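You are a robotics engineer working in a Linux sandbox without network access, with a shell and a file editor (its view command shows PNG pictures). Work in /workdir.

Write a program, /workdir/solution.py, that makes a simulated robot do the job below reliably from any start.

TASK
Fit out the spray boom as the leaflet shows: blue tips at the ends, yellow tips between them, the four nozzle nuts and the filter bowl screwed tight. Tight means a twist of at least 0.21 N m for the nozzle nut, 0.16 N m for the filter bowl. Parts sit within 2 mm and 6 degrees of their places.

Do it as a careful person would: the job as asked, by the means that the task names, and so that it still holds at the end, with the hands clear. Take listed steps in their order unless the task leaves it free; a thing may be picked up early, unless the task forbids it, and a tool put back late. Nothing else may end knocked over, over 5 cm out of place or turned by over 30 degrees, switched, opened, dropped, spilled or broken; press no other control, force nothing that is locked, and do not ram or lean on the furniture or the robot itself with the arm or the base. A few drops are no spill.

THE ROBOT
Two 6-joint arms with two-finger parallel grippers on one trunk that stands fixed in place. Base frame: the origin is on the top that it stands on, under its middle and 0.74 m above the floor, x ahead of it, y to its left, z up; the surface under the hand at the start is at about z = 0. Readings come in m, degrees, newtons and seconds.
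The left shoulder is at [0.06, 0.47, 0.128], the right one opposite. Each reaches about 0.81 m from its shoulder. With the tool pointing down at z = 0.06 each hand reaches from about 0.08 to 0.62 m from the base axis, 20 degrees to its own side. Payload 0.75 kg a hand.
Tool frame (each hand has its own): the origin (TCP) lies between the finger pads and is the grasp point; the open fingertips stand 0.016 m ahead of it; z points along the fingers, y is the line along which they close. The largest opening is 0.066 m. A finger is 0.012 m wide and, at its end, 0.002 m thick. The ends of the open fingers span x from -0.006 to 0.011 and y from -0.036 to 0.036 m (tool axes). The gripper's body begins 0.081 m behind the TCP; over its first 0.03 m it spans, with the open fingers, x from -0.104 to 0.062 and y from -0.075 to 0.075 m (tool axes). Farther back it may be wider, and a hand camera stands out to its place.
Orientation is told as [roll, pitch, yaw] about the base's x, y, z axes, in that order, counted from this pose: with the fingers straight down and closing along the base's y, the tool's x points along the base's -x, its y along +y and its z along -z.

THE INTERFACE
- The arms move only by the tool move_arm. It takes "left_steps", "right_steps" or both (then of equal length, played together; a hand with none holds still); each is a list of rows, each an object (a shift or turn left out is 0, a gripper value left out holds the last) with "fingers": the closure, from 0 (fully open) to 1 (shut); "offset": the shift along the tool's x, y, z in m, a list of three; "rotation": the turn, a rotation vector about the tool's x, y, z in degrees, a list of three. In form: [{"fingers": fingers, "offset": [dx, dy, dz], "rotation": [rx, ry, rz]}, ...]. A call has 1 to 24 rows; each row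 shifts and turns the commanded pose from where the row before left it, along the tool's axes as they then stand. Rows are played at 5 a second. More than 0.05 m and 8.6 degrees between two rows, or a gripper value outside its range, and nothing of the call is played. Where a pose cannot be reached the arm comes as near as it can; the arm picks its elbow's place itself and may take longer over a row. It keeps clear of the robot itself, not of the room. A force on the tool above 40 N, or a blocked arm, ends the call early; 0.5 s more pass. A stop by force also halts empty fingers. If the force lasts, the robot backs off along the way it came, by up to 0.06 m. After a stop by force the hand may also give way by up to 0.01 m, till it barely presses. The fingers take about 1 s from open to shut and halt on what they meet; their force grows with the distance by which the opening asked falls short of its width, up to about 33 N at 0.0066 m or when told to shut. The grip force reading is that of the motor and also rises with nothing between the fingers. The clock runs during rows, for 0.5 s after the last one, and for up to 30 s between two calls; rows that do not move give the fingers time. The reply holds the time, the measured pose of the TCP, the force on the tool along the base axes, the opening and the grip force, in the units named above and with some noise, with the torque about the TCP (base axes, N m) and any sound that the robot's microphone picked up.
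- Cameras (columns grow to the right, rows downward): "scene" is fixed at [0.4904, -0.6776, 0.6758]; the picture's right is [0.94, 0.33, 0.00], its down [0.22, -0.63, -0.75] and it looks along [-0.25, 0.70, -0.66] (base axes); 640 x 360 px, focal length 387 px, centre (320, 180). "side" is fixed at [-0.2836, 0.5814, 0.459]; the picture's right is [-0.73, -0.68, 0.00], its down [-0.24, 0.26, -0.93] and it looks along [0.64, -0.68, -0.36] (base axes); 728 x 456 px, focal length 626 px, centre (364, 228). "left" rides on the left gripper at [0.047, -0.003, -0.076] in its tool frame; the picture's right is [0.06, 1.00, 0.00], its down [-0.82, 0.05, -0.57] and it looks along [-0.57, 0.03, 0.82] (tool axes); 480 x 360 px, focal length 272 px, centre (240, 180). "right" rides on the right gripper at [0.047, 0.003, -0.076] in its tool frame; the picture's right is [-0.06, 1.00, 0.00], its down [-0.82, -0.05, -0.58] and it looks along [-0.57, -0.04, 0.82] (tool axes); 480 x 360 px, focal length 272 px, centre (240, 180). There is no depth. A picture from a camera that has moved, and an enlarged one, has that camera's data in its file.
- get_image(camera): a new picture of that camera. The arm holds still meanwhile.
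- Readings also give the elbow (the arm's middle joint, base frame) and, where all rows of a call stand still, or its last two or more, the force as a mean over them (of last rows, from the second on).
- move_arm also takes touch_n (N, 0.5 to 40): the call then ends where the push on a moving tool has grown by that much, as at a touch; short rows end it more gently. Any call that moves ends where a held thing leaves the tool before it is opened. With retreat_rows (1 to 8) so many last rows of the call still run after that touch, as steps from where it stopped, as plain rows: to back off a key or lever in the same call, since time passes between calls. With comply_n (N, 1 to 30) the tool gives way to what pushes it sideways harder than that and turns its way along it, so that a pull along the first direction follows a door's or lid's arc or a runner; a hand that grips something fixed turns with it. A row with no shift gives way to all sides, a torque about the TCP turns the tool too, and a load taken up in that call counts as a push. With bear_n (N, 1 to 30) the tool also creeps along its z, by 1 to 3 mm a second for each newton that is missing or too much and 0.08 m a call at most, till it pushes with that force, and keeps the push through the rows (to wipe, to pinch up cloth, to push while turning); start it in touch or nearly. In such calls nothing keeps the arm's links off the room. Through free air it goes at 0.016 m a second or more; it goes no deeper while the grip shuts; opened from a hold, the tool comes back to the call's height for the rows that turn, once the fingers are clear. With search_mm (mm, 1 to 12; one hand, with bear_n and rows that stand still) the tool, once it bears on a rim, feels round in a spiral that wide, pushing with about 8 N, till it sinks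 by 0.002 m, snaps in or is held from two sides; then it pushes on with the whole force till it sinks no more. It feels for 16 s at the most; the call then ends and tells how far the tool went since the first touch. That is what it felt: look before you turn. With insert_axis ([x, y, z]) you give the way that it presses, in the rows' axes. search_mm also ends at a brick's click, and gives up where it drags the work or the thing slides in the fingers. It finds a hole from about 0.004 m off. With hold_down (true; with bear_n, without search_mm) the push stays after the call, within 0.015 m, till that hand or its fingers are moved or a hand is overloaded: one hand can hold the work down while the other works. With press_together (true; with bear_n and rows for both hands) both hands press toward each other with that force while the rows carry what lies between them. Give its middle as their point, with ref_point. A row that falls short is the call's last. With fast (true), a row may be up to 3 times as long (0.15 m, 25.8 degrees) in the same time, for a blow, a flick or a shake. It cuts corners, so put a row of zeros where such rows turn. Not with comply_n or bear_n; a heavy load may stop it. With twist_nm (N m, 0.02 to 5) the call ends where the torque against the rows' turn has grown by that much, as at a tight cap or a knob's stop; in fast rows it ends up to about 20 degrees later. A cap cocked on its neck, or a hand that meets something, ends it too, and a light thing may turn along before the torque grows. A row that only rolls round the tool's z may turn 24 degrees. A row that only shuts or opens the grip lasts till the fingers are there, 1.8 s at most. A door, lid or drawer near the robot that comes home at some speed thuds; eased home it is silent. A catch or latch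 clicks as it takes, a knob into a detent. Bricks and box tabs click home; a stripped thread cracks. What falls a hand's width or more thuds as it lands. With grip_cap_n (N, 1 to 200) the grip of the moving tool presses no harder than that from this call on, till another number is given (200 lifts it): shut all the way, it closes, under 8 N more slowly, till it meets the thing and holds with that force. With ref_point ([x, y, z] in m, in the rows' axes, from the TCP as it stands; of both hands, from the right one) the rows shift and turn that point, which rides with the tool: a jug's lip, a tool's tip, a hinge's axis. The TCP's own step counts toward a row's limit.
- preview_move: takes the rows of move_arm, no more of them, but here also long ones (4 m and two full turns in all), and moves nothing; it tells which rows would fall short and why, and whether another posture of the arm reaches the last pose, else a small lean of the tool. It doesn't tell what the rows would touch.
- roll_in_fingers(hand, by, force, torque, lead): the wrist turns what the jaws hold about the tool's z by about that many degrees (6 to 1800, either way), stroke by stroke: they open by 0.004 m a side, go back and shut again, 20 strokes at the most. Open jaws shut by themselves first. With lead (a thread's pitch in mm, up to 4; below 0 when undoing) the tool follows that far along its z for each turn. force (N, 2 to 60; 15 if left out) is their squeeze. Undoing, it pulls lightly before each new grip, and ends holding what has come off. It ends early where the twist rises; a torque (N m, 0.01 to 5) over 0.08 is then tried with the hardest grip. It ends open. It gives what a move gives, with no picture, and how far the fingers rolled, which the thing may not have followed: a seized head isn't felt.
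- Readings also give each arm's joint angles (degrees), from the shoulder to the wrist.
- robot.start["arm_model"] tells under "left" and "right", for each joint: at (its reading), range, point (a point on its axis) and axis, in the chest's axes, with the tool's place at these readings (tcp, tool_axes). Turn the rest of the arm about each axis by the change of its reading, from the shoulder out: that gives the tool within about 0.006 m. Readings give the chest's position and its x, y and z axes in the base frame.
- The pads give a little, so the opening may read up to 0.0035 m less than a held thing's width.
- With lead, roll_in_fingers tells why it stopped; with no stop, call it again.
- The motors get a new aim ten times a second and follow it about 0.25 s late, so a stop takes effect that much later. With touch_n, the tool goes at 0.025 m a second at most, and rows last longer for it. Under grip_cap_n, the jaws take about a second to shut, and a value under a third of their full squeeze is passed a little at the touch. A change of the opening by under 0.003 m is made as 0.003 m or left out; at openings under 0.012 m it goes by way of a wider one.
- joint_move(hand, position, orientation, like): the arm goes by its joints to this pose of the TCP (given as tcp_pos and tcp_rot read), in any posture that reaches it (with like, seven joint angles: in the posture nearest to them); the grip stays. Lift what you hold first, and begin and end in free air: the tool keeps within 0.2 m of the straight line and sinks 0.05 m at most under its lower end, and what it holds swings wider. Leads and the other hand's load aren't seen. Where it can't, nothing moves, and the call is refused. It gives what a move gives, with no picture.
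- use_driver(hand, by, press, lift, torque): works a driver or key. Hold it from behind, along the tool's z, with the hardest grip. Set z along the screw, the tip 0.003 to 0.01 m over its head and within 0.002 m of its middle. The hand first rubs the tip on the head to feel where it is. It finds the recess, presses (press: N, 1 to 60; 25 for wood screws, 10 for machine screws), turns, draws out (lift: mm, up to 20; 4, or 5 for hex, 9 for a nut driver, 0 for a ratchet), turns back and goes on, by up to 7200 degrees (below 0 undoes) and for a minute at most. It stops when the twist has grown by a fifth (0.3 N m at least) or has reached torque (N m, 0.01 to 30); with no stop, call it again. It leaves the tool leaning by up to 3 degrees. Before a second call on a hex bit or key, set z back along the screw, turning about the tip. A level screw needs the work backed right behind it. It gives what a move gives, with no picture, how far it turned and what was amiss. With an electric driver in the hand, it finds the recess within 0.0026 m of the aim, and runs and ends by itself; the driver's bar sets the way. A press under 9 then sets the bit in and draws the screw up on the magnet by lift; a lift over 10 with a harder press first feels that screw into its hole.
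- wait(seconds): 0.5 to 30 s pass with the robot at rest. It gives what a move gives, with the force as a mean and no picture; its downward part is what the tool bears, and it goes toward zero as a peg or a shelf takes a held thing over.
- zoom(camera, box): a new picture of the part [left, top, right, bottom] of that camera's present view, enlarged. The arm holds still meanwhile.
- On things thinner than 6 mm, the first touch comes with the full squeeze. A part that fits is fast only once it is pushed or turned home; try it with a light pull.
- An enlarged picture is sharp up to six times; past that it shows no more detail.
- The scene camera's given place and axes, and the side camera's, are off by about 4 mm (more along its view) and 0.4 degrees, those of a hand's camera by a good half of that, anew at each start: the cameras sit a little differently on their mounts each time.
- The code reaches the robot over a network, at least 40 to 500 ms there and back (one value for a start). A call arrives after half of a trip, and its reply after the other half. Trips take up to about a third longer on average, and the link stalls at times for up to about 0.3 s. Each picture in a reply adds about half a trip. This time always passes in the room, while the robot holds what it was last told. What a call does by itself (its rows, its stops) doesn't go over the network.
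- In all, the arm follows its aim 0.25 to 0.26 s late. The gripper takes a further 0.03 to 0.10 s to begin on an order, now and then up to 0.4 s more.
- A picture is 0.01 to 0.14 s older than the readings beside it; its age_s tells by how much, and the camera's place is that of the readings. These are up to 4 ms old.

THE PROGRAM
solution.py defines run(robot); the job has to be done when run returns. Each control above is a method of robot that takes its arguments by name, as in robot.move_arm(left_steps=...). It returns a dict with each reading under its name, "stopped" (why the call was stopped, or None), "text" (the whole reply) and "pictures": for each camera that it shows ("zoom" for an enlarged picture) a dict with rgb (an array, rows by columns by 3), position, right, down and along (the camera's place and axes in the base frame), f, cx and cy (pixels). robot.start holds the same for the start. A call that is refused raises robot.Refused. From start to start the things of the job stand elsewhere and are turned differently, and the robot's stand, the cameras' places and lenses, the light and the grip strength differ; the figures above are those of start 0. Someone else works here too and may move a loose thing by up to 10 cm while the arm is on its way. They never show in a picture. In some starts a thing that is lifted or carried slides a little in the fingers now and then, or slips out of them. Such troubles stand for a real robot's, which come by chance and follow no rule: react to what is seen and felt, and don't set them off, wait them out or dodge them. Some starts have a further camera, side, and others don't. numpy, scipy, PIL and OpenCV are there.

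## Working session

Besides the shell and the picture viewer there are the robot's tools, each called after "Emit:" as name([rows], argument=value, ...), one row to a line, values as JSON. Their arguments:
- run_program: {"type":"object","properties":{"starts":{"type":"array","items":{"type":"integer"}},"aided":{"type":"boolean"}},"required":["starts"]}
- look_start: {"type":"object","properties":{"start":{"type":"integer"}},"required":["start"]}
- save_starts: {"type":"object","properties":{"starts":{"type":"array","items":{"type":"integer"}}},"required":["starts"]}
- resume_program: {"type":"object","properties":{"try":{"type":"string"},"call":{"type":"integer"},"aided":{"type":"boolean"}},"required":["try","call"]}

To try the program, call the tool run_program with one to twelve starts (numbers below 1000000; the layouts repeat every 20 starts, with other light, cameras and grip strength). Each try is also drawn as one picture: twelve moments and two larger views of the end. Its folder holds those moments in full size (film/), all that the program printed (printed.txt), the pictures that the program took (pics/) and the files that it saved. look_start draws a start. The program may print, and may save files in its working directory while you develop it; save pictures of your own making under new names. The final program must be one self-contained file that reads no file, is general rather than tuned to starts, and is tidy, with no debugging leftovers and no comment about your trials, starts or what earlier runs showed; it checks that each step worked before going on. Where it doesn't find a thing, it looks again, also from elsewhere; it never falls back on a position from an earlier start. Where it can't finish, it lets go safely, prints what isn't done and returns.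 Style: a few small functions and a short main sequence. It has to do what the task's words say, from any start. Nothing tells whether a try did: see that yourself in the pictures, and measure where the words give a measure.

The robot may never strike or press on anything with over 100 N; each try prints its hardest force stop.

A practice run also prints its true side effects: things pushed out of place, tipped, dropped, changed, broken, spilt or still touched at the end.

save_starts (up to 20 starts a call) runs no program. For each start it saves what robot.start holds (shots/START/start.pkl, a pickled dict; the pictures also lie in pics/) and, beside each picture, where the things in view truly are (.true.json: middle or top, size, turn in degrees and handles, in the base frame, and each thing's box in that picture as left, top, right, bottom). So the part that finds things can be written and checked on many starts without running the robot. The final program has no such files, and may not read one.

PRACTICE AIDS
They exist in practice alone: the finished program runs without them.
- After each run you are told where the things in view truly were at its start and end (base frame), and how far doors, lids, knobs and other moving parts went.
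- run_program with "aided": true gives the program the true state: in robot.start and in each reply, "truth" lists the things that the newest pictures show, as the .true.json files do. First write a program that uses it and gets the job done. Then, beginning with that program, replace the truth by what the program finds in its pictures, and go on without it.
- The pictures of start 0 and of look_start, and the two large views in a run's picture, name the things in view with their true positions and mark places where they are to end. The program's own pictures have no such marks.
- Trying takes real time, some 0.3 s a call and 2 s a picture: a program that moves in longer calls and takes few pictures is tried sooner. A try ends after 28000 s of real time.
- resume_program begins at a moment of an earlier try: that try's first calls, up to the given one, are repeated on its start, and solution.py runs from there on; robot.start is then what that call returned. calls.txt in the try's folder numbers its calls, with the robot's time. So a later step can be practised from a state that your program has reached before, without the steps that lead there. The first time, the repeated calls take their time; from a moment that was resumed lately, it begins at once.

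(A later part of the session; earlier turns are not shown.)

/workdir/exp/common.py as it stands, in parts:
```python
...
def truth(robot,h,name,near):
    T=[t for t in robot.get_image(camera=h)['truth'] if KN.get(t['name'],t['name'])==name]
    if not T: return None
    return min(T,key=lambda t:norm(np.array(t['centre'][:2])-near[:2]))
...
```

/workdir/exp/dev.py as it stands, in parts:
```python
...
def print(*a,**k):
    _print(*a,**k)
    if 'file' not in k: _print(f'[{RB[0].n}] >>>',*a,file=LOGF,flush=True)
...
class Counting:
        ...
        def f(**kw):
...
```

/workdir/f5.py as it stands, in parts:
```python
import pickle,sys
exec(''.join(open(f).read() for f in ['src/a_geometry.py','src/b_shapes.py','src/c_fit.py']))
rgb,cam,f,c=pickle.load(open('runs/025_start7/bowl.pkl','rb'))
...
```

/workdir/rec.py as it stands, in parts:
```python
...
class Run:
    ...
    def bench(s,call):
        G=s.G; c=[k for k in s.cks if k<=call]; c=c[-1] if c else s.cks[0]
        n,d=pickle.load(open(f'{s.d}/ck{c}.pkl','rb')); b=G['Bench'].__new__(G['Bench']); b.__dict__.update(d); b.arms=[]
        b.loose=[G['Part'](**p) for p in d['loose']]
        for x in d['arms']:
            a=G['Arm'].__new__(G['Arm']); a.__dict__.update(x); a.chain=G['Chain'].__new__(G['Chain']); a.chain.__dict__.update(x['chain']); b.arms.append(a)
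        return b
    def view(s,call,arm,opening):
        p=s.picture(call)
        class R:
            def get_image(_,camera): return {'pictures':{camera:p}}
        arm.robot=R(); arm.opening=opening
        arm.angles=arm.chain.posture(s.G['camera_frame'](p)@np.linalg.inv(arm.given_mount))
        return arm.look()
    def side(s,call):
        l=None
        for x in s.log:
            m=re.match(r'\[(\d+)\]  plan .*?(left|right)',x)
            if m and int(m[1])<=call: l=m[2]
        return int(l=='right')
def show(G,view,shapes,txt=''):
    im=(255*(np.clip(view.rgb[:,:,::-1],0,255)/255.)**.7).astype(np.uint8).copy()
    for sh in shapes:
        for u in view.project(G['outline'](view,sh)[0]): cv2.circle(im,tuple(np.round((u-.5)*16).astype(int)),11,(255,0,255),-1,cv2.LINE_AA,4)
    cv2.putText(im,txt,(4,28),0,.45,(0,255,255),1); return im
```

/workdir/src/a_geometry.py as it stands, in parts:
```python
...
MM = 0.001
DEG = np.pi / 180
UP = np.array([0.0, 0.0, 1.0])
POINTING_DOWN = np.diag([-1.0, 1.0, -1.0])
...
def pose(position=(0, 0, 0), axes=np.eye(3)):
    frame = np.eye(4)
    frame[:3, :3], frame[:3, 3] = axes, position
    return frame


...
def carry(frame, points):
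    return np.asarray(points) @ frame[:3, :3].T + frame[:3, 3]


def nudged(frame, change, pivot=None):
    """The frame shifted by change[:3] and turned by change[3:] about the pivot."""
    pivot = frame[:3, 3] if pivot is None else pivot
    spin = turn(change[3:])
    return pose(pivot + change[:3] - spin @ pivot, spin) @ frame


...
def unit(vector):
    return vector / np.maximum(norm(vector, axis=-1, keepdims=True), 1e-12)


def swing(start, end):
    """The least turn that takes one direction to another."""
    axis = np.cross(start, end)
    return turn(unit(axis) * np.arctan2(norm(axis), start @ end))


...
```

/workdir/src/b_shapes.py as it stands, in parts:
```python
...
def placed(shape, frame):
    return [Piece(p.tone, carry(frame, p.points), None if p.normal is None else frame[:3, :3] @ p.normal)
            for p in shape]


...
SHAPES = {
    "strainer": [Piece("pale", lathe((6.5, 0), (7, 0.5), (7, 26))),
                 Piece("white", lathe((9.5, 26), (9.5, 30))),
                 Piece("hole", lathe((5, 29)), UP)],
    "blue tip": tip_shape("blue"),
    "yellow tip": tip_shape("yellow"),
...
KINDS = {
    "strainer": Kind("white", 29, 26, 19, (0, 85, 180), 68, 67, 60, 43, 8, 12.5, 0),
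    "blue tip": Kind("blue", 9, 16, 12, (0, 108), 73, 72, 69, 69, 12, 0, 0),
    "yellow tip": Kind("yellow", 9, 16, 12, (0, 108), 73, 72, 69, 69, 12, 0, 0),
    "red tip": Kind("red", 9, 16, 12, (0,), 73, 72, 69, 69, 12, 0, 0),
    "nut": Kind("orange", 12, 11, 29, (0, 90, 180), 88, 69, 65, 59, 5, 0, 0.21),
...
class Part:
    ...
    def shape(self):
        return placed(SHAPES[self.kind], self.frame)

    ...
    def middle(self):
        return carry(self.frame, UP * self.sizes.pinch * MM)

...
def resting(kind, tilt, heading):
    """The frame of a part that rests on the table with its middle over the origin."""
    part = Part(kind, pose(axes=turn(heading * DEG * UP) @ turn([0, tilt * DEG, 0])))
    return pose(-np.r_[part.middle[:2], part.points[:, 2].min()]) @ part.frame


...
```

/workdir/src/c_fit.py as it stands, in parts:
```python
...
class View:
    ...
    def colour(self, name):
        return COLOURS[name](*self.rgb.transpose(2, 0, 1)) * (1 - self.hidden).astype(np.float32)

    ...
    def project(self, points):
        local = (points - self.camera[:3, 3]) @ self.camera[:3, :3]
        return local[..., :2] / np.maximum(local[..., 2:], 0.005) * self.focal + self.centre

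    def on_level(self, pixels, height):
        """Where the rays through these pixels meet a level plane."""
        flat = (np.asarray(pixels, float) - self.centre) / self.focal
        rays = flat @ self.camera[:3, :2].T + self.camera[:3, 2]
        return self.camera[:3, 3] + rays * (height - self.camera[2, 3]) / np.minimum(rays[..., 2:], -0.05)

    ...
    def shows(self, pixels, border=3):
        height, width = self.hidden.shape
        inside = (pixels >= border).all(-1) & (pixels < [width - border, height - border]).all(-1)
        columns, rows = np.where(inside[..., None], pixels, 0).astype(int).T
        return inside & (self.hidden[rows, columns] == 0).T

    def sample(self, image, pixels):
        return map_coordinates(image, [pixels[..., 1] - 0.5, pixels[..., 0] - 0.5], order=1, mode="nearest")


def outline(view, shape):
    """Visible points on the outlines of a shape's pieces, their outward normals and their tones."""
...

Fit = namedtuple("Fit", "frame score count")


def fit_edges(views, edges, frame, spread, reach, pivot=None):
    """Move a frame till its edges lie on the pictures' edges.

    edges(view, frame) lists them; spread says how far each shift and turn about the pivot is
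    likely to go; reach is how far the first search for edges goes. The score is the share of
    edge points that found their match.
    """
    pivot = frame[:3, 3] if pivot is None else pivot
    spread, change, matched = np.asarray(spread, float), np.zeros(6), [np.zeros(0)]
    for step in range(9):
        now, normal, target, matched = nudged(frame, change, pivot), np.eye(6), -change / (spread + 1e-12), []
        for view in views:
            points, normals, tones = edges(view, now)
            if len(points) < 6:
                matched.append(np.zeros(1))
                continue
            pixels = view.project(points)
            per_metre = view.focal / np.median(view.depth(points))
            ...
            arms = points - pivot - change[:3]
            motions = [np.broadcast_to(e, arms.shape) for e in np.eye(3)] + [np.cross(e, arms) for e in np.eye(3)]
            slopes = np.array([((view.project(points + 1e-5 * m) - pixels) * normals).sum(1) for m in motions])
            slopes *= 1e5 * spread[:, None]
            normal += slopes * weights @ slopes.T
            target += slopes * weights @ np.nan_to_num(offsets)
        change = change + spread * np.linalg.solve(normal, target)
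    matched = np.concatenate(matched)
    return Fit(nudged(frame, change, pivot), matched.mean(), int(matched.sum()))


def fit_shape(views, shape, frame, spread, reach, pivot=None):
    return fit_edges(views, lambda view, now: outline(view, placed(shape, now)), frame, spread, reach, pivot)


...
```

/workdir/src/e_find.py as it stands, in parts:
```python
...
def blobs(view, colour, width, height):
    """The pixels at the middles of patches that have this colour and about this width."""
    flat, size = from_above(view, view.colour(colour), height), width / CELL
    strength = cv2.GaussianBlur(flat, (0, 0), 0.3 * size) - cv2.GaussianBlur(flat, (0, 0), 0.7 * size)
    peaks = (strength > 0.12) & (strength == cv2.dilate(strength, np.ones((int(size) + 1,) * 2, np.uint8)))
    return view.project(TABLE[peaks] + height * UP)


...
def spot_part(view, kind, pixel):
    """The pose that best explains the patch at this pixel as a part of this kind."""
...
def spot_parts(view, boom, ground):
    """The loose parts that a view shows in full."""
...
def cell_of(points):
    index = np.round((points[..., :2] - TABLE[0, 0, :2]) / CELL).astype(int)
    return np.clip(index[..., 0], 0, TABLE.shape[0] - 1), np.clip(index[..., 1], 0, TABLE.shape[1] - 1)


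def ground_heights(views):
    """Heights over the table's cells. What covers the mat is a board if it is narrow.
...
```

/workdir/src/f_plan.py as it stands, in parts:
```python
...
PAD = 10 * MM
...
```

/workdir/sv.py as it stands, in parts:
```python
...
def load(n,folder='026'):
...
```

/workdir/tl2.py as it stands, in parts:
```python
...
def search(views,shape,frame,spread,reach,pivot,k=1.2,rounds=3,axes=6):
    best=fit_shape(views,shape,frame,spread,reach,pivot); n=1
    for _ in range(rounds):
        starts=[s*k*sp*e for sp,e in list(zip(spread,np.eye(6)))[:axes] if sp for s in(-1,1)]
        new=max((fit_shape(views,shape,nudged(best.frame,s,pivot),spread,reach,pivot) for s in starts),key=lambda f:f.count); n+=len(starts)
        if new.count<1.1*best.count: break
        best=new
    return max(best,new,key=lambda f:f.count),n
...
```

```bash
cd /workdir && python3 - <<'EOF'
import re
p='src/c_fit.py'; s=open(p).read()
s=s.replace('''Fit = namedtuple("Fit", "frame score count")


def fit_edges(views, edges, frame, spread, reach, pivot=None):''','''Fit = namedtuple("Fit", "frame change score count")


def fit_edges(views, edges, frame, spread, reach, pivot=None, change=np.zeros(6)):''')
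s=s.replace('''    likely to go; reach is how far the first search for edges goes. The score is the share of
    edge points that found their match.''','''    likely to go, and change is the first guess at them; reach is how far the first search for
    edges goes. The score is the share of edge points that found their match.''')
s=s.replace('''    spread, change, matched = np.asarray(spread, float), np.zeros(6), [np.zeros(0)]
''','''    spread = np.asarray(spread, float)
''')
s=s.replace('''    return Fit(nudged(frame, change, pivot), matched.mean(), int(matched.sum()))


def fit_shape(views, shape, frame, spread, reach, pivot=None):
    return fit_edges(views, lambda view, now: outline(view, placed(shape, now)), frame, spread, reach, pivot)
''','''    return Fit(nudged(frame, change, pivot), change, matched.mean(), int(matched.sum()))


def fit_shape(views, shape, *guess):
    return fit_edges(views, lambda view, now: outline(view, placed(shape, now)), *guess)


def search_shape(views, shape, frame, spread, reach, pivot, rings):
    """Fit a shape. While the fit is poor, begin anew on rings round it, then on each side of it."""
    grid = [[x, y, 0, 0, 0, 0] for x in range(-rings, rings + 1) for y in range(-rings, rings + 1) if x or y]
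    sides = 1.2 * np.vstack([np.eye(6), -np.eye(6)])[np.tile(spread, 2) > 0]
    best = fit_shape(views, shape, frame, spread, reach, pivot)
    for starts, good in ((sides, 0.8), (grid, 0.6), (sides, 0.6)):
        if best.score < good:
            fits = [fit_shape(views, shape, frame, spread, reach, pivot, best.change + np.multiply(start, spread))
                    for start in starts]
            best = max(fits + [best], key=lambda fit: fit.count * (1.08 if fit is best else 1))
    return best
''')
open(p,'w').write(s)
EOF
cat > tl3.py <<'EOF'
from tl2 import *
B=pickle.load(open('loc_best.pkl','rb')); rng=np.random.default_rng(0); R=7*MM
var={'r7':(R,),'r5':(5*MM,)}
res={k:[] for k in var}
for c,(F,sc,cnt) in list(zip(C,B))[int(sys.argv[1])::2]:
    if sc<.5: continue
    p=carry(F,c['pivot'])
    for _ in range(2):
        e=rng.normal(size=6)*np.r_[8*MM,6*MM,4*MM,DEG,DEG,DEG]; F0=nudged(F,e,p)
        for k,a in var.items():
            t=time.time(); f=search_shape([c['view']],c['shape'],F0,[R]*3+[3*R]*3,a[0],p,2); d=(carry(f.frame,c['pivot'])-p)*1000
            res[k].append((norm(e[:3])*1000,norm(d[:2]),f.score,abs(d[2]),time.time()-t))
for k,v in res.items():
    v=np.array(v); ok=v[:,1]<3
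    print(k,len(v),'ok',ok.sum(),'t',v[:,4].mean().round(2),'xy,z err',np.percentile(v[ok][:,[1,3]],[50,90],axis=0).ravel(),'min ok score',v[ok,2].min().round(2),'bad (err0,err,score)',[(round(a),round(b),round(s,2)) for a,b,s in v[~ok,:3].tolist()])
EOF
export OMP_NUM_THREADS=1; (python3 tl3.py 0 > v/o0.txt & python3 tl3.py 1 > v/o1.txt; wait); cat v/o0.txt v/o1.txt
```

```text
r7 70 ok 68 t 1.2 xy,z err [0.2 0.1 0.9 0.9] min ok score 0.57 bad (err0,err,score) [(11, 8, 0.55), (23, 36, 0.26)]
r5 70 ok 67 t 1.53 xy,z err [0.2 0.1 0.8 0.7] min ok score 0.56 bad (err0,err,score) [(11, 7, 0.56), (14, 22, 0.19), (23, 37, 0.24)]
r7 66 ok 64 t 1.1 xy,z err [0.4 0.2 1.  1. ] min ok score 0.57 bad (err0,err,score) [(12, 5, 0.41), (16, 9, 0.38)]
r5 66 ok 63 t 1.42 xy,z err [0.3 0.2 1.3 1.8] min ok score 0.58 bad (err0,err,score) [(12, 5, 0.37), (7, 16, 0.2), (23, 9, 0.29)]
```

```bash
cd /workdir && cat > th.py <<'EOF'
from tl import *
def holds(d):
    r=Run(d,G); kind=None
    for l in r.log:
        m=re.match(r'\[(\d+)\] (.*)',l)
        if not m: continue
        c,t=int(m[1]),m[2]
        h=re.match(r'===== (\w+) (.*?) (-?\d+) clock',t)
        if h: kind=h[2]
        h=re.search(r'hold \[(.*?)\] axis \[(.*?)\].* ([\d.]+)/\d+ ([\d.]+)/\d+ w([\d.]+).*? ([\d.]+) truth.*tilt (\d+)',t)
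        if h and c in r.pic:
            ax=np.array(h[2].split(),float)*DEG
            if norm(ax)>.25: continue
            b=r.bench(c); arm=b.arms[r.side(c)]; v=r.view(c,arm,float(h[5])*MM); v.camera=arm.mount
            F=pose(np.array(h[1].split(),float)*MM,swing(-UP,unit(np.r_[ax,-1]))@POINTING_DOWN)
            yield dict(name=f'{d[-3:]}:{c}',view=v,kind=kind,frame=F,old=max(float(h[3]),float(h[4])),tilt=float(h[6]),true=int(h[7]),tool=arm.tool)
if __name__=='__main__':
  rng=np.random.default_rng(0); S={}; ims=[]
  for d in sorted(glob.glob('runs/029_*'))[int(sys.argv[1])::2]:
    for i,c in enumerate(holds(d)):
        if c['old']>.66 and i%3: continue
        sp=np.array([2*MM,1.5*MM,2.5*MM,2*DEG,4*DEG,0]); sh=SHAPES[c['kind']]
        f0=fit_shape([c['view']],sh,c['frame'],0*sp,3*MM,PAD*UP); f=search_shape([c['view']],sh,c['frame'],sp,3*MM,PAD*UP,0)
        tilt=Part(c['kind'],c['tool']@f.frame).tilt
        S.setdefault(c['kind'],[]).append((f0.score,f.score,abs(c['tilt']-c['true']),abs(tilt-c['true'])))
        if f.count>1.25*f0.count or abs(tilt-c['true'])>3.5 or f.score<.5: print(c['name'],c['kind'],f'{f0.score:.2f}->{f.score:.2f}',f.change[:3]*1000,f.change[3:]/DEG,f"tilt {c['tilt']}->{tilt:.1f} true {c['true']}")
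  for k,v in S.items(): print(k,len(v),np.round(100*np.percentile(v,[10,50,90],axis=0).T).astype(int).tolist())
EOF
export OMP_NUM_THREADS=1; (python3 th.py 0 > v/o0.txt & python3 th.py 1 > v/o1.txt; wait); cat v/o0.txt v/o1.txt | cut -c1-150
```

```text
220:170 strainer 0.35->0.93 [-2.9  0.2  0.8] [0.4 6.2 0. ] tilt 5.9->0.3 true 1
222:59 strainer 0.48->0.74 [-2.3 -0.   0. ] [0.  6.5 0. ] tilt 4.1->2.7 true 3
222:75 strainer 0.43->0.79 [-2.1 -0.  -0.4] [-0.   6.8  0. ] tilt 0.9->6.6 true 7
222:347 strainer 0.54->0.82 [-0.4 -0.8  0.5] [-2.4  0.6  0. ] tilt 3.9->6.1 true 7
229:250 strainer 0.52->0.66 [-0.2  0.   0.4] [-1.7 -0.5  0. ] tilt 0.1->2.7 true 8
229:259 strainer 0.54->0.60 [ 0.2  0.1 -0.1] [-1.7 -0.3  0. ] tilt 0.1->2.8 true 8
229:388 strainer 0.59->0.80 [ 0.9 -0.2 -1.5] [5.5 0.9 0. ] tilt 0.5->5.2 true 6
229:391 strainer 0.58->0.75 [-0.2 -0.2  0.2] [ 4.7 -0.2  0. ] tilt 0.9->4.7 true 6
229:403 strainer 0.53->0.62 [ 0.1 -0.  -0.4] [2.3 0.6 0. ] tilt 1.1->1.2 true 6
strainer 38 [[53, 80, 90], [73, 82, 92], [20, 65, 543], [15, 63, 142]]
blue tip 7 [[96, 98, 100], [97, 100, 100], [32, 100, 190], [20, 58, 102]]
yellow tip 5 [[96, 100, 100], [96, 100, 100], [18, 30, 42], [16, 31, 49]]
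nut 19 [[64, 71, 74], [64, 69, 75], [30, 70, 110], [14, 73, 174]]
bowl 8 [[54, 60, 67], [57, 61, 67], [27, 60, 83], [20, 50, 68]]
filter 4 [[63, 71, 77], [66, 71, 77], [13, 45, 77], [5, 42, 78]]
223:94 strainer 0.62->0.80 [-0.3  0.1  0.5] [-4.1 -0.2  0. ] tilt 0.8->3.4 true 3
223:1564 yellow tip 0.42->0.69 [ 0.6 -0.1  2.3] [ 0.2 -9.8  0. ] tilt 1.4->11.2 true 36
223:1574 yellow tip 0.44->0.63 [ 0.4 -0.3  2.2] [ 0.  -7.7  0. ] tilt 0.9->8.6 true 34
223:1586 yellow tip 0.71->0.73 [-0.3 -0.1  0.6] [-0.1 -0.1  0. ] tilt 6.1->5.9 true 31
223:1596 yellow tip 0.60->0.63 [-0.5 -0.   0.8] [0.3 0.1 0. ] tilt 0.1->0.7 true 25
225:1617 bowl 0.38->0.38 [ 0.2  0.1 -0.6] [ 0.1 -0.2  0. ] tilt 0.4->0.6 true 0
strainer 29 [[73, 86, 93], [78, 87, 92], [10, 50, 134], [8, 40, 93]]
blue tip 12 [[100, 100, 100], [100, 100, 100], [31, 70, 168], [6, 25, 118]]
yellow tip 9 [[44, 96, 100], [63, 96, 100], [38, 80, 3340], [29, 72, 2519]]
nut 16 [[66, 68, 76], [66, 70, 75], [35, 70, 125], [24, 68, 134]]
filter 1 [[66, 66, 66], [67, 67, 67], [80, 80, 80], [3, 3, 3]]
bowl 3 [[42, 57, 61], [42, 59, 60], [6, 30, 38], [35, 59, 84]]
```

```bash
cd /workdir && grep -n "survey\|put bowl" runs/029_start230/log.txt | cut -c1-420 | head -6; cat > ts.py <<'EOF'
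from tl import *
import itertools
def survey_views(r,call):
    """the ten pictures up to this call"""
    b=r.bench(call); cs=[c for c in sorted(r.pic) if c<=call][-10:]
    return b,[(c,r.view(c,b.arms['right' in r.pic[c]],.066)) for c in cs]
def probe(d,call,kind,xy,out):
    r=Run(d,G); b,V=survey_views(r,call); ims=[]; ground=ground_heights([v for c,v in V]); s=KINDS[kind]; p=np.r_[xy,.012]
    for c,v in V:
        u=v.project(p)
        if not v.shows(u,0) and not ((u>0).all() and (u<[480,360]).all()): continue
        bl=[q for q in blobs(v,s.colour,max(s.width,19)*MM,s.eye*MM) if norm(q-u)<45]
        ps=[spot_part(v,kind,q) for q in bl]
        print(c,u.round(),[(q.round().tolist(),round(float(ground[cell_of(v.on_level(q,s.eye*MM))]),3),round(float(a.merit),2),round(a.tilt)) for q,a in zip(bl,ps)])
        im=show(G,v,[a.shape for a in ps]); m=np.uint8(v.colour(s.colour)*255)[...,None].repeat(3,2); x,y=np.clip(u.astype(int),60,[420,300])
        ims.append(cv2.resize(np.vstack([im[y-60:y+60,x-60:x+60],m[y-60:y+60,x-60:x+60]]),None,fx=2,fy=2,interpolation=cv2.INTER_CUBIC))
    return ims
if __name__=='__main__':
    ims=probe('runs/029_start230',int(sys.argv[1]),'bowl',[.395,-.121],0)+probe('runs/029_start221',461,'strainer',[.142,.202],0)+probe('runs/029_start221',387,'strainer',[.375,-.003],0)
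    cv2.imwrite('v/a.png',np.hstack(ims[:8]))
EOF
python3 ts.py $(grep -m1 survey runs/029_start230/log.txt | grep -o "^\[[0-9]*" | tr -d '[')
```

```text
25:[41] survey 16 blue tip 296,-340 0.88; blue tip 340,-243 0.79; bowl 396,-109 0.94 t92; filter 346,-74 0.77; nut 390,80 0.93; nut 417,15 0.93; nut 432,146 0.92; nut 496,240 0.92; red tip 297,-293 0.80; red tip 343,-340 0.80; strainer 310,64 0.91; strainer 283,-118 0.91; strainer 225,306 0.90; strainer 209,184 0.81; yellow tip 295,-245 0.88; yellow tip 341,-292 0.79
114:[361] survey 14 blue tip 337,-242 0.79; blue tip 296,-340 0.78; bowl 396,-110 0.94 t92; filter 345,-80 0.77; nut 420,7 0.92; nut 434,132 0.92; nut 503,235 0.92; nut 391,72 0.92; red tip 294,-292 0.86; red tip 341,-336 0.53; strainer 212,176 0.73; strainer -24,-49 0.45 t85; yellow tip 293,-243 0.86; yellow tip 341,-289 0.77
380:[1619] ===== put bowl 0 clock 1870.2
383:[1649] survey 3 bowl 394,-112 0.93 t92; red tip 294,-294 0.89; red tip 336,-340 0.75
384:[1649] ===== put bowl 0 clock 1932.0
391:[1683] survey 3 bowl 396,-112 0.79 t92; red tip 338,-340 0.73; red tip 295,-292 0.59
21 [ 57. 209.] []
23 [ 70. 316.] [([89.0, 319.0], 0.0, 0.0, 92)]
29 [ 34. 144.] []
33 [302. 211.] [([310.0, 211.0], 0.0, 0.94, 92)]
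35 [223. 321.] [([226.0, 323.0], 0.0, 0.71, 92)]
37 [386. 315.] []
39 [396. 130.] [([415.0, 118.0], 0.0, 0.0, 0)]
41 [229. 159.] [([234.0, 160.0], 0.011, 0.82, 92)]
444 [286.  79.] [([284.0, 83.0], 0.011, 0.34, 180)]
446 [88. 67.] [([90.0, 72.0], 0.0, 0.24, 0)]
366 [158. 199.] [([147.0, 198.0], 0.0, 0.0, 85)]
368 [215. 345.] [([207.0, 341.0], 0.0, 0.52, 85)]
370 [ 31. 342.] []
372 [ 30. 137.] []
374 [189. 177.] [([181.0, 176.0], 0.0, 0.42, 85)]
379 [408. 196.] []
381 [264. 346.] [([259.0, 345.0], 0.0, 0.0, 85)]
383 [447. 340.] [([407.0, 357.0], 0.0, 0.0, 85)]
385 [446. 139.] []
387 [287. 175.] [([281.0, 174.0], 0.0, 0.48, 85)]
```

View /workdir/v/a.png

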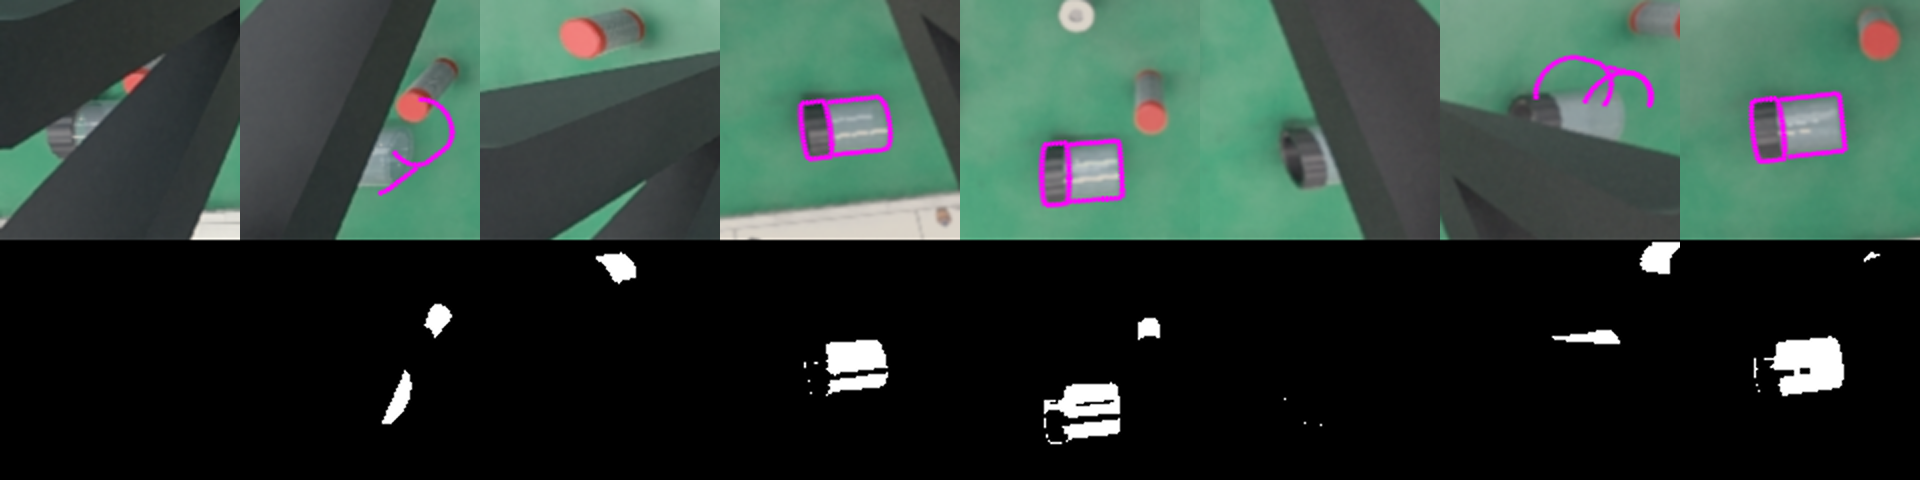

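```bash
cd /workdir && sed -n 380,396p runs/029_start230/log.txt | cut -c1-170; cat > ts2.py <<'EOF'
from ts import *
def probe1(d,call,kind):
    r=Run(d,G); b=r.bench(call); c=max(k for k in r.pic if k<=call); v=r.view(c,b.arms['right' in r.pic[c]],.066); s=KINDS[kind]
    bl=blobs(v,s.colour,max(s.width,19)*MM,s.eye*MM); ps=[spot_part(v,kind,q) for q in bl if v.shows(q)]
    print(c,[((a.middle*1000).round().tolist(),round(float(a.merit),2),round(a.tilt)) for a in ps])
    im=show(G,v,[a.shape for a in ps],f'{d[-3:]} {c}'); m=v.colour(s.colour)>0; im[...,0][m]=255;im[...,2][m]//=2
    for q in bl: cv2.circle(im,tuple(q.astype(int).tolist()),3,(0,0,255),-1)
    return im
if __name__=='__main__':
    ims=[probe1('runs/029_start'+a.split(':')[0],int(a.split(':')[1]),a.split(':')[2]) for a in sys.argv[1:]]
    ims+=[0*ims[0]]*(-len(ims)%3); cv2.imwrite('v/a.png',np.vstack([np.hstack(ims[i:i+3]) for i in range(0,len(ims),3)]))
EOF
python3 ts2.py 230:1624:bowl 221:437:strainer 221:399:strainer 221:444:strainer 221:446:strainer 221:51:strainer
```

```text
[1619] ===== put bowl 0 clock 1870.2
[1619]  plan bowl left 4.8 [ 396.3 -109.6   15.6] tilt 92 merit 0.94 -88/-52/-0 put [300. -25.   0.] 45/40/-0
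[1626] >>> Setback: no loose bowl is in sight
[1649] survey 3 bowl 394,-112 0.93 t92; red tip 294,-294 0.89; red tip 336,-340 0.75
[1649] ===== put bowl 0 clock 1932.0
[1653]    fit localise [-0.1  0.2 -0.2] [-0.2 -0.1 -0.1] 0.72 197 d214
[1654]    fit localise [ 0.3 -0.2 -0.2] [0.1 0.2 0. ] 0.66 310 d215 d216
[1654]   height bowl [-0.4  0.1 43.6] 0.12 share 0.83 False d217 truth [ 395. -121.] foot -1 tilt 92
[1654]  plan bowl left 4.9 [ 394.1 -111.8   14.7] tilt 92 merit 0.93 -88/-52/-0 put [ 300. -100.    0.] 60/40/0
[1659]    go missed [ 394.1 -111.8  160. ] 0/0/0 [1.3 1.7 9.2] [-0.9  0.4 -0.3]
[1660] >>> Setback: no loose bowl is in sight
[1683] survey 3 bowl 396,-112 0.79 t92; red tip 338,-340 0.73; red tip 295,-292 0.59
[1683] ===== put bowl 0 clock 2013.7
[1687]    fit localise [-0.4  0.3  0.3] [-0.1 -0.3 -0. ] 0.71 202 d218
[1688]    fit localise [ 0.3 -0.2 -0.2] [0.1 0.2 0. ] 0.67 326 d219 d220
[1688]   height bowl [ 0.5  0.1 43.3] 0.16 share 0.83 False d221 truth [ 395. -121.] foot -1 tilt 92
[1688]  plan bowl left 4.9 [ 395.9 -111.6   15.6] tilt 92 merit 0.79 -88/-52/-0 put [325. -50.   0.] 60/40/0
1619 [([202.0, -67.0, 42.0], 0.0, 0), ([205.0, -18.0, 39.0], 0.0, 0)]
437 [([120.0, 134.0, 26.0], 0.0, 0), ([151.0, 199.0, 9.0], 0.55, 85), ([189.0, 5.0, 9.0], 0.0, 85), ([190.0, 32.0, 9.0], 0.27, 85), ([184.0, 99.0, 26.0], 0.0, 0), ([189.0, 151.0, 9.0], 0.38, 85), ([220.0, 147.0, 10.0], 0.0, 85), ([467.0, 25.0, 28.0], 0.0, 0), ([470.0, 55.0, 28.0], 0.22, 0), ([473.0, 88.0, 27.0], 0.21, 0), ([476.0, 150.0, 27.0], 0.18, 0), ([484.0, 53.0, 33.0], 0.1, 0), ([547.0, 76.0, 21.0], 0.38, 85), ([515.0, -2.0, 32.0], 0.0, 0), ([528.0, 62.0, 32.0], 0.18, 0), ([534.0, 107.0, 33.0], 0.02, 0), ([605.0, 143.0, 9.0], 0.28, 85), ([560.0, -20.0, 32.0], 0.0, 0)]
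399 [([373.0, -10.0, 10.0], 0.49, 85), ([388.0, -74.0, 10.0], 0.4, 85), ([481.0, -72.0, 26.0], 0.16, 0), ([495.0, -39.0, 10.0], 0.2, 85), ([488.0, 21.0, 27.0], 0.26, 0), ([491.0, 49.0, 27.0], 0.2, 0), ([508.0, 83.0, 9.0], 0.24, 85), ([496.0, 101.0, 26.0], 0.11, 0), ([498.0, -52.0, 32.0], 0.06, 0), ([513.0, -89.0, 33.0], 0.05, 0), ([510.0, -34.0, 32.0], 0.04, 0), ([518.0, 114.0, 32.0], 0.12, 0), ([526.0, 73.0, 32.0], 0.14, 0), ([557.0, -57.0, 19.0], 0.43, 85), ([557.0, -19.0, 32.0], 0.07, 0), ([565.0, -113.0, 32.0], 0.0, 0), ([569.0, 140.0, 32.0], 0.02, 0), ([572.0, 17.0, 32.0], 0.15, 0), ([603.0, 161.0, 32.0], 0.0, 0), ([611.0, -133.0, 31.0], 0.0, 0), ([621.0, 170.0, 32.0], 0.0, 0), ([645.0, 183.0, 33.0], 0.0, 0), ([653.0, 109.0, 31.0], 0.07, 0), ([657.0, -85.0, 31.0], 0.05, 0), ([666.0, 79.0, 33.0], 0.1, 0), ([673.0, 134.0, 32.0], 0.07, 0), ([676.0, -66.0, 32.0], 0.04, 0), ([675.0, 200.0, 32.0], 0.0, 0), ([679.0, -164.0, 31.0], 0.0, 0), ([682.0, -102.0, 31.0], 0.1, 0), ([690.0, -125.0, 32.0], 0.05, 0), ([692.0, 86.0, 31.0], 0.05, 0), ([713.0, 127.0, 32.0], 0.09, 0), ([715.0, 160.0, 32.0], 0.12, 0), ([719.0, -90.0, 31.0], 0.04, 0), ([734.0, -192.0, 32.0], 0.0, 0), ([734.0, -60.0, 32.0], 0.14, 0), ([735.0, 168.0, 31.0], 0.07, 0), ([735.0, 227.0, 32.0], 0.0, 0)]
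444 [([150.0, 201.0, 4.0], 0.36, 180), ([172.0, 52.0, 10.0], 0.28, 85), ([183.0, 87.0, 32.0], 0.13, 0), ([191.0, -18.0, 26.0], 0.0, 0), ([190.0, 12.0, 10.0], 0.0, 85), ([190.0, -88.0, 26.0], 0.0, 0), ([191.0, 70.0, 32.0], 0.0, 0), ([191.0, 104.0, 32.0], 0.29, 0), ([194.0, 158.0, 4.0], 0.4, 180), ([213.0, 122.0, 33.0], 0.52, 0), ([220.0, 158.0, 4.0], 0.32, 180), ([217.0, 69.0, 32.0], 0.0, 0), ([479.0, -35.0, 26.0], 0.17, 0), ([498.0, -10.0, 9.0], 0.17, 85), ([482.0, 25.0, 27.0], 0.19, 0), ([485.0, 53.0, 27.0], 0.23, 0), ([506.0, 76.0, 9.0], 0.35, 85), ([493.0, 149.0, 26.0], 0.2, 0), ([503.0, -47.0, 32.0], 0.05, 0), ([548.0, 80.0, 15.0], 0.0, 180), ([553.0, 149.0, 9.0], 0.0, 85), ([522.0, 114.0, 32.0], 0.0, 0), ([528.0, 65.0, 33.0], 0.0, 0), ([530.0, -26.0, 32.0], 0.0, 0), ([529.0, 21.0, 32.0], 0.0, 0)]
446 [([151.0, 204.0, 9.0], 0.59, 85), ([186.0, 105.0, 10.0], 0.0, 85), ([190.0, 131.0, 10.0], 0.0, 85), ([191.0, 156.0, 9.0], 0.0, 85), ([525.0, 150.0, 10.0], 0.0, 85), ([521.0, 458.0, 32.0], 0.0, 0), ([522.0, 482.0, 32.0], 0.0, 0), ([553.0, 139.0, 19.0], 0.0, 85)]
51 [([367.0, -14.0, 27.0], 0.0, 0), ([471.0, -193.0, 26.0], 0.0, 0), ([474.0, -99.0, 27.0], 0.19, 0), ([477.0, -46.0, 27.0], 0.15, 0), ([495.0, 37.0, 10.0], 0.0, 85), ([497.0, 28.0, 10.0], 0.0, 85), ([495.0, -202.0, 32.0], 0.0, 0), ([495.0, 40.0, 32.0], 0.0, 0), ([500.0, -117.0, 33.0], 0.13, 0), ([497.0, -53.0, 32.0], 0.04, 0), ([512.0, -31.0, 32.0], 0.06, 0), ([519.0, -82.0, 33.0], 0.06, 0), ([521.0, 51.0, 32.0], 0.0, 0), ([529.0, -220.0, 32.0], 0.0, 0), ([529.0, -182.0, 32.0], 0.18, 0), ([529.0, -11.0, 31.0], 0.09, 0), ([541.0, 59.0, 32.0], 0.0, 0), ([552.0, -62.0, 32.0], 0.16, 0), ([559.0, -234.0, 31.0], 0.0, 0), ([564.0, -39.0, 32.0], 0.16, 0), ([565.0, -7.0, 32.0], 0.14, 0), ([606.0, 48.0, 21.0], 0.4, 85), ([581.0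, 77.0, 32.0], 0.0, 0), ([605.0, 42.0, 32.0], 0.18, 0), ([633.0, -234.0, 31.0], 0.17, 0), ([649.0, -277.0, 31.0], 0.12, 0), ([652.0, 109.0, 32.0], 0.09, 0), ([659.0, -214.0, 31.0], 0.07, 0), ([667.0, -254.0, 33.0], 0.18, 0), ([671.0, -286.0, 33.0], 0.07, 0), ([683.0, -110.0, 32.0], 0.12, 0), ([685.0, -39.0, 33.0], 0.07, 0), ([692.0, -197.0, 32.0], 0.09, 0), ([697.0, -231.0, 33.0], 0.23, 0), ([695.0, 131.0, 32.0], 0.05, 0), ([699.0, -72.0, 33.0], 0.07, 0), ([704.0, -14.0, 32.0], 0.07, 0), ([716.0, -239.0, 32.0], 0.23, 0), ([717.0, -110.0, 31.0], 0.15, 0), ([725.0, -275.0, 33.0], 0.13, 0), ([724.0, -210.0, 32.0], 0.28, 0), ([724.0, -67.0, 32.0], 0.09, 0), ([733.0, -323.0, 32.0], 0.0, 0), ([732.0, 8.0, 31.0], 0.09, 0), ([732.0, 148.0, 32.0], 0.05, 0)]
```

View /workdir/v/a.png

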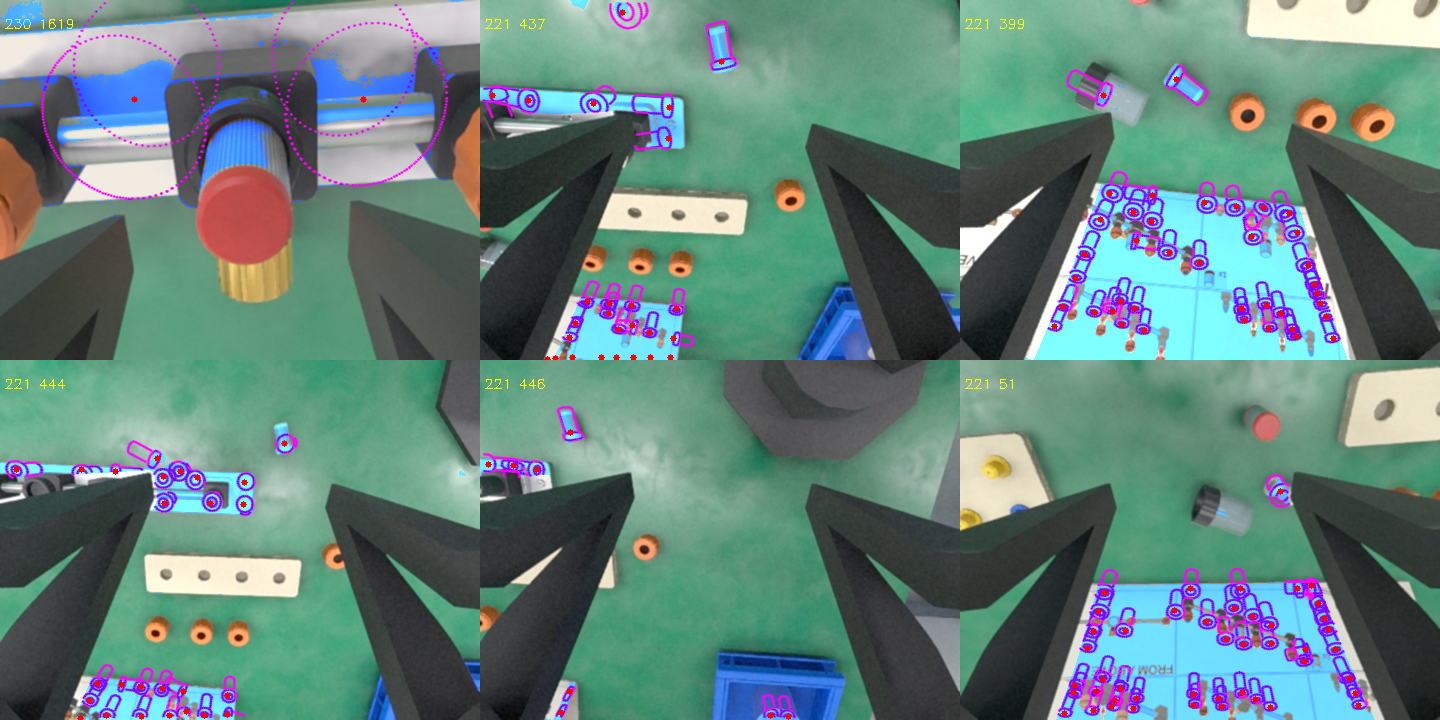

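```bash
cd /workdir && cat > ts2.py <<'EOF'
from ts import *
def probe1(d,call,kind,xy):
    r=Run(d,G); b=r.bench(call); c=max(k for k in r.pic if k<=call); v=r.view(c,b.arms['right' in r.pic[c]],.066); s=KINDS[kind]; u=v.project(np.r_[xy,.01])
    bl=[q for q in blobs(v,s.colour,max(s.width,19)*MM,s.eye*MM) if norm(q-u)<70]; ps=[spot_part(v,kind,q) for q in bl if v.shows(q)]
    print(c,[((a.middle*1000).round().tolist(),round(float(a.merit),2),round(a.tilt),round(float(b.ground[cell_of(v.on_level(q,s.eye*MM))]),3)) for a,q in zip(ps,bl)],'|',[(a.kind,(a.middle*1000).round().tolist(),round(float(a.merit),2)) for a in spot_parts(v,b.boom,b.ground) if norm(a.middle[:2]-xy)<.05])
    x,y=np.clip(u.astype(int),60,[420,300]); k=4
    v2=copy(v); v2.rgb=cv2.resize(v.rgb[y-60:y+60,x-60:x+60],None,fx=k,fy=k,interpolation=cv2.INTER_CUBIC); v2.focal=v.focal*k; v2.centre=(v.centre-[x-60,y-60])*k; v2.hidden=np.zeros((480,480),np.uint8)
    return show(G,v2,[a.shape for a in ps],f'{d[-3:]} {c}')
if __name__=='__main__':
    ims=[probe1('runs/029_start'+a[0],int(a[1]),a[2],np.array(a[3:],float)*MM) for a in (x.split(':') for x in sys.argv[1:])]
    ims+=[0*ims[0]]*(-len(ims)%3); cv2.imwrite('v/a.png',np.vstack([np.hstack(ims[i:i+3]) for i in range(0,len(ims),3)]))
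EOF
python3 ts2.py 230:1626:bowl:395:-115 221:437:strainer:150:200 221:399:strainer:372:-10
```

```text
1626 [] | []
437 [([151.0, 199.0, 9.0], 0.55, 85, 0.0)] | [('strainer', [151.0, 199.0, 9.0], 0.55)]
399 [([373.0, -10.0, 10.0], 0.49, 85, 0.0)] | [('strainer', [373.0, -10.0, 10.0], 0.49)]
```

View /workdir/v/a.png

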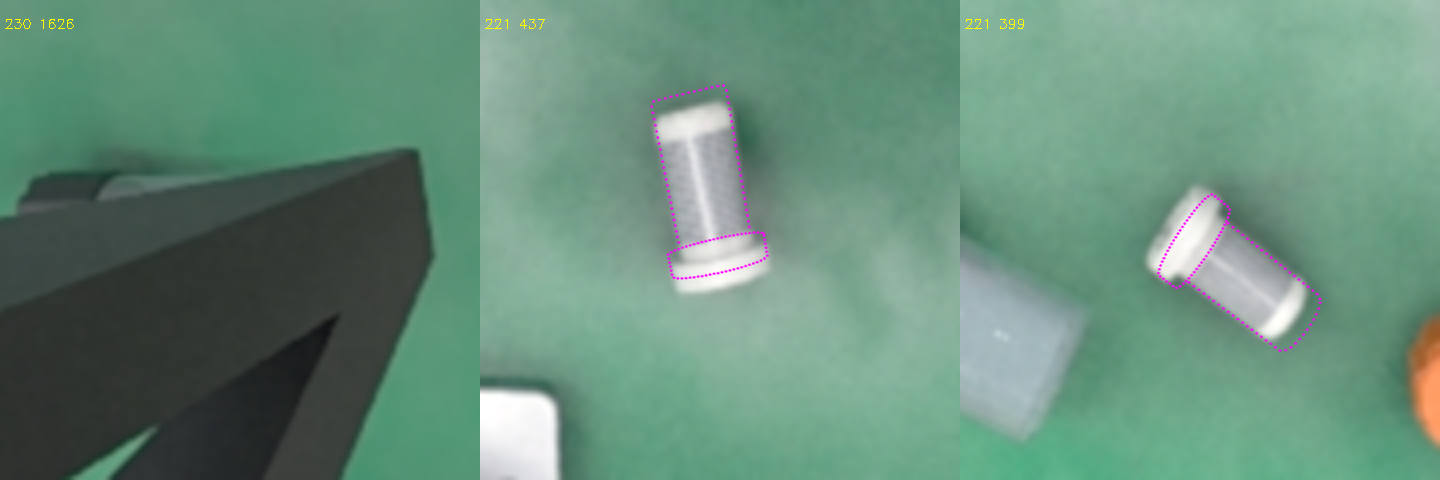

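```bash
cd /workdir && cat > tb.py <<'EOF'
from tl import *
r=Run('runs/029_start221',G); b=r.bench(404); arm=b.arms[0]
ims=[]
for c in (406,):
    v=r.view(c,arm,.037)
    # lying strainer near the logged fit
    best=None
    for hd in range(0,360,10):
        F=pose([.3705,-.0105,0])@resting('strainer',85,hd)
        f=fit_shape([v],SHAPES['strainer'],F,[.005,.005,.003,0,0,.2],4*MM,np.array([.37,-.01,.01]))
        if best is None or f.count>best.count: best=f
    print(best.score,best.count)
    zs=np.arange(-2,32,.5); d=unit(np.cross(best.frame[:3,2],np.cross(v.camera[:3,3]-best.frame[:3,3],best.frame[:3,2])))
    side=np.cross(d,best.frame[:3,2]); e=unit(d+.6*side)
    pts=np.array([carry(best.frame,UP*z*MM)+7*MM*e for z in zs])
    print([(float(z),int(x)) for z,x in zip(zs,v.sample(v.rgb[...,0],v.project(pts))) if z<6 or z>20])
    ims.append(cv2.resize(show(G,v,[placed(SHAPES['strainer'],best.frame)]),None,fx=2,fy=2))
cv2.imwrite('v/a.png',np.hstack(ims))
EOF
python3 tb.py
```

```text
0.788135593220339 93
[(-2.0, 99), (-1.5, 101), (-1.0, 110), (-0.5, 128), (0.0, 163), (0.5, 160), (1.0, 159), (1.5, 156), (2.0, 164), (2.5, 165), (3.0, 160), (3.5, 165), (4.0, 164), (4.5, 128), (5.0, 119), (5.5, 136), (20.5, 120), (21.0, 102), (21.5, 119), (22.0, 117), (22.5, 151), (23.0, 146), (23.5, 142), (24.0, 135), (24.5, 128), (25.0, 127), (25.5, 133), (26.0, 135), (26.5, 146), (27.0, 169), (27.5, 178), (28.0, 177), (28.5, 175), (29.0, 176), (29.5, 174), (30.0, 178), (30.5, 178), (31.0, 183), (31.5, 165)]
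```

View /workdir/v/a.png

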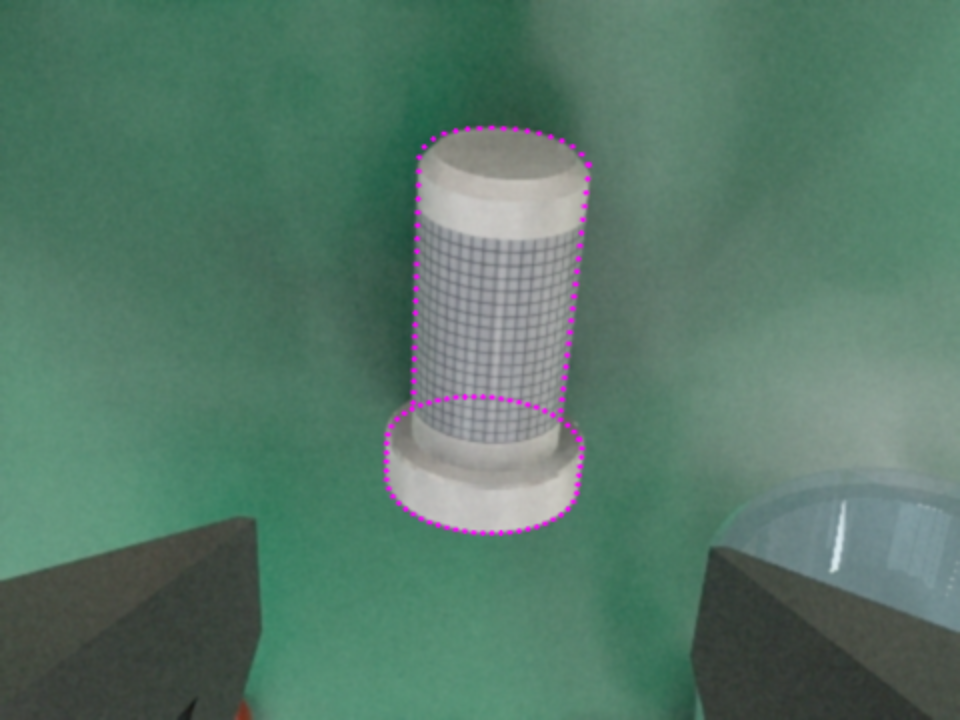

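```bash
cd /workdir && cp -r src old/src3 && sed -i 's/Piece("white", lathe((9.5, 26), (9.5, 30))),/Piece("white", lathe((7, 22.3), (9.5, 26), (9.5, 30))),/' src/b_shapes.py && python3 ts2.py 221:444:strainer:150:200 221:437:strainer:150:200 221:399:strainer:372:-10 221:387:strainer:372:-10 221:374:strainer:372:-10 221:368:strainer:372:-10; export OMP_NUM_THREADS=1; (python3 th.py 0 > v/o0.txt & python3 th.py 1 > v/o1.txt; wait); cat v/o0.txt v/o1.txt | grep strainer | cut -c1-150; cat sp.py | head -40
```

```text
444 [([150.0, 201.0, 4.0], 0.36, 180, 0.0), ([194.0, 158.0, 4.0], 0.4, 180, 0.011)] | []
437 [([147.0, 199.0, 9.0], 0.42, 85, 0.0)] | []
399 [([369.0, -8.0, 26.0], 0.21, 0, 0.0)] | []
387 [([371.0, -12.0, 26.0], 0.2, 0, 0.0), ([397.0, -67.0, 10.0], 0.46, 85, 0.011)] | [('bowl', [395.0, -54.0, 15.0], 0.89)]
374 [([369.0, -8.0, 26.0], 0.21, 0, 0.0), ([403.0, -55.0, 9.0], 0.0, 85, 0.011)] | []
368 [([363.0, -11.0, 26.0], 0.21, 0, 0.0), ([379.0, -64.0, 26.0], 0.0, 0, 0.0)] | []
220:170 strainer 0.35->0.93 [-2.9  0.2  0.8] [0.4 6.2 0. ] tilt 5.9->0.3 true 1
222:59 strainer 0.48->0.74 [-2.3 -0.   0. ] [0.  6.5 0. ] tilt 4.1->2.7 true 3
222:75 strainer 0.43->0.79 [-2.1 -0.  -0.4] [-0.   6.8  0. ] tilt 0.9->6.6 true 7
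222:347 strainer 0.54->0.82 [-0.4 -0.8  0.5] [-2.4  0.6  0. ] tilt 3.9->6.1 true 7
229:250 strainer 0.52->0.66 [-0.2  0.   0.4] [-1.7 -0.5  0. ] tilt 0.1->2.7 true 8
229:259 strainer 0.54->0.60 [ 0.2  0.1 -0.1] [-1.7 -0.3  0. ] tilt 0.1->2.8 true 8
229:388 strainer 0.59->0.80 [ 0.9 -0.2 -1.5] [5.5 0.9 0. ] tilt 0.5->5.2 true 6
229:391 strainer 0.58->0.75 [-0.2 -0.2  0.2] [ 4.7 -0.2  0. ] tilt 0.9->4.7 true 6
229:403 strainer 0.53->0.62 [ 0.1 -0.  -0.4] [2.3 0.6 0. ] tilt 1.1->1.2 true 6
strainer 38 [[53, 80, 90], [73, 82, 92], [20, 65, 543], [15, 63, 142]]
223:94 strainer 0.62->0.80 [-0.3  0.1  0.5] [-4.1 -0.2  0. ] tilt 0.8->3.4 true 3
strainer 29 [[73, 86, 93], [78, 87, 92], [10, 50, 134], [8, 40, 93]]
from sv import *
from multiprocessing import Pool
def one(n):
    views,st=register(n); T=[t for t in st['truth'] if t['name'] in KN]
    m,out,_=pickle.load(open(glob.glob(f'runs/0*_start{n}/survey.pkl')[-1],'rb'))
    for o in out:
        for t in o['truth']:
            if t['name'] in KN and not any(norm(np.array(t['centre'])-u['centre'])<.005 for u in T): T.append(t)
    res=[]; t0=time.time(); G=ground_heights(views)
    for i,v in enumerate(views):
        for p in spot_parts(v,trueboom(n),G):
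            c=p.points.mean(0); t=min(T,key=lambda t:norm(c[:2]-t['centre'][:2])); d=norm(c[:2]-t['centre'][:2])
            ok=d<.027 and KN[t['name']]==p.kind
            res.append(dict(n=n,i=i,p=p,ok=ok,d=d,t=t,mat=share_of_mat(v,p),px=v.project(p.middle)))
    return n,res,T,time.time()-t0
if __name__=='__main__':
    R=Pool(2).map(one,eval(sys.argv[1])); pickle.dump(R,open('v/sp.pkl','wb'))
    for k in KINDS:
        tr=[r for _,res,_,_ in R for r in res if r['p'].kind==k and r['ok']]; fa=[r for _,res,_,_ in R for r in res if r['p'].kind==k and not r['ok']]
        best=[max([r['p'].merit for r in res if r['ok'] and r['t'] is t],default=0) for _,res,T,_ in R for t in T if KN[t['name']]==k]
        print(k,'true',len(tr),np.percentile([r['p'].merit for r in tr],[0,5,25,50]),'best per part',np.sort(best)[:4],'err',np.percentile([r['d']*1000 for r in tr],[50,95,100]),'wrong tilt',sum(abs(r['p'].tilt-r['t']['tilt'])>30 for r in tr))
        print('    false',len(fa),[(round(float(r['p'].merit),2),round(float(r['mat']),1)) for r in sorted(fa,key=lambda r:-r['p'].merit)[:10]])
    print([round(r[3]) for r in R])
    for n,res,T,_ in R:
        for t in T:
            b=max([r['p'].merit for r in res if r['ok'] and r['t'] is t],default=0)
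            if b<.5: print(n,t['name'],t['centre'],t['tilt'],round(b,2))
```

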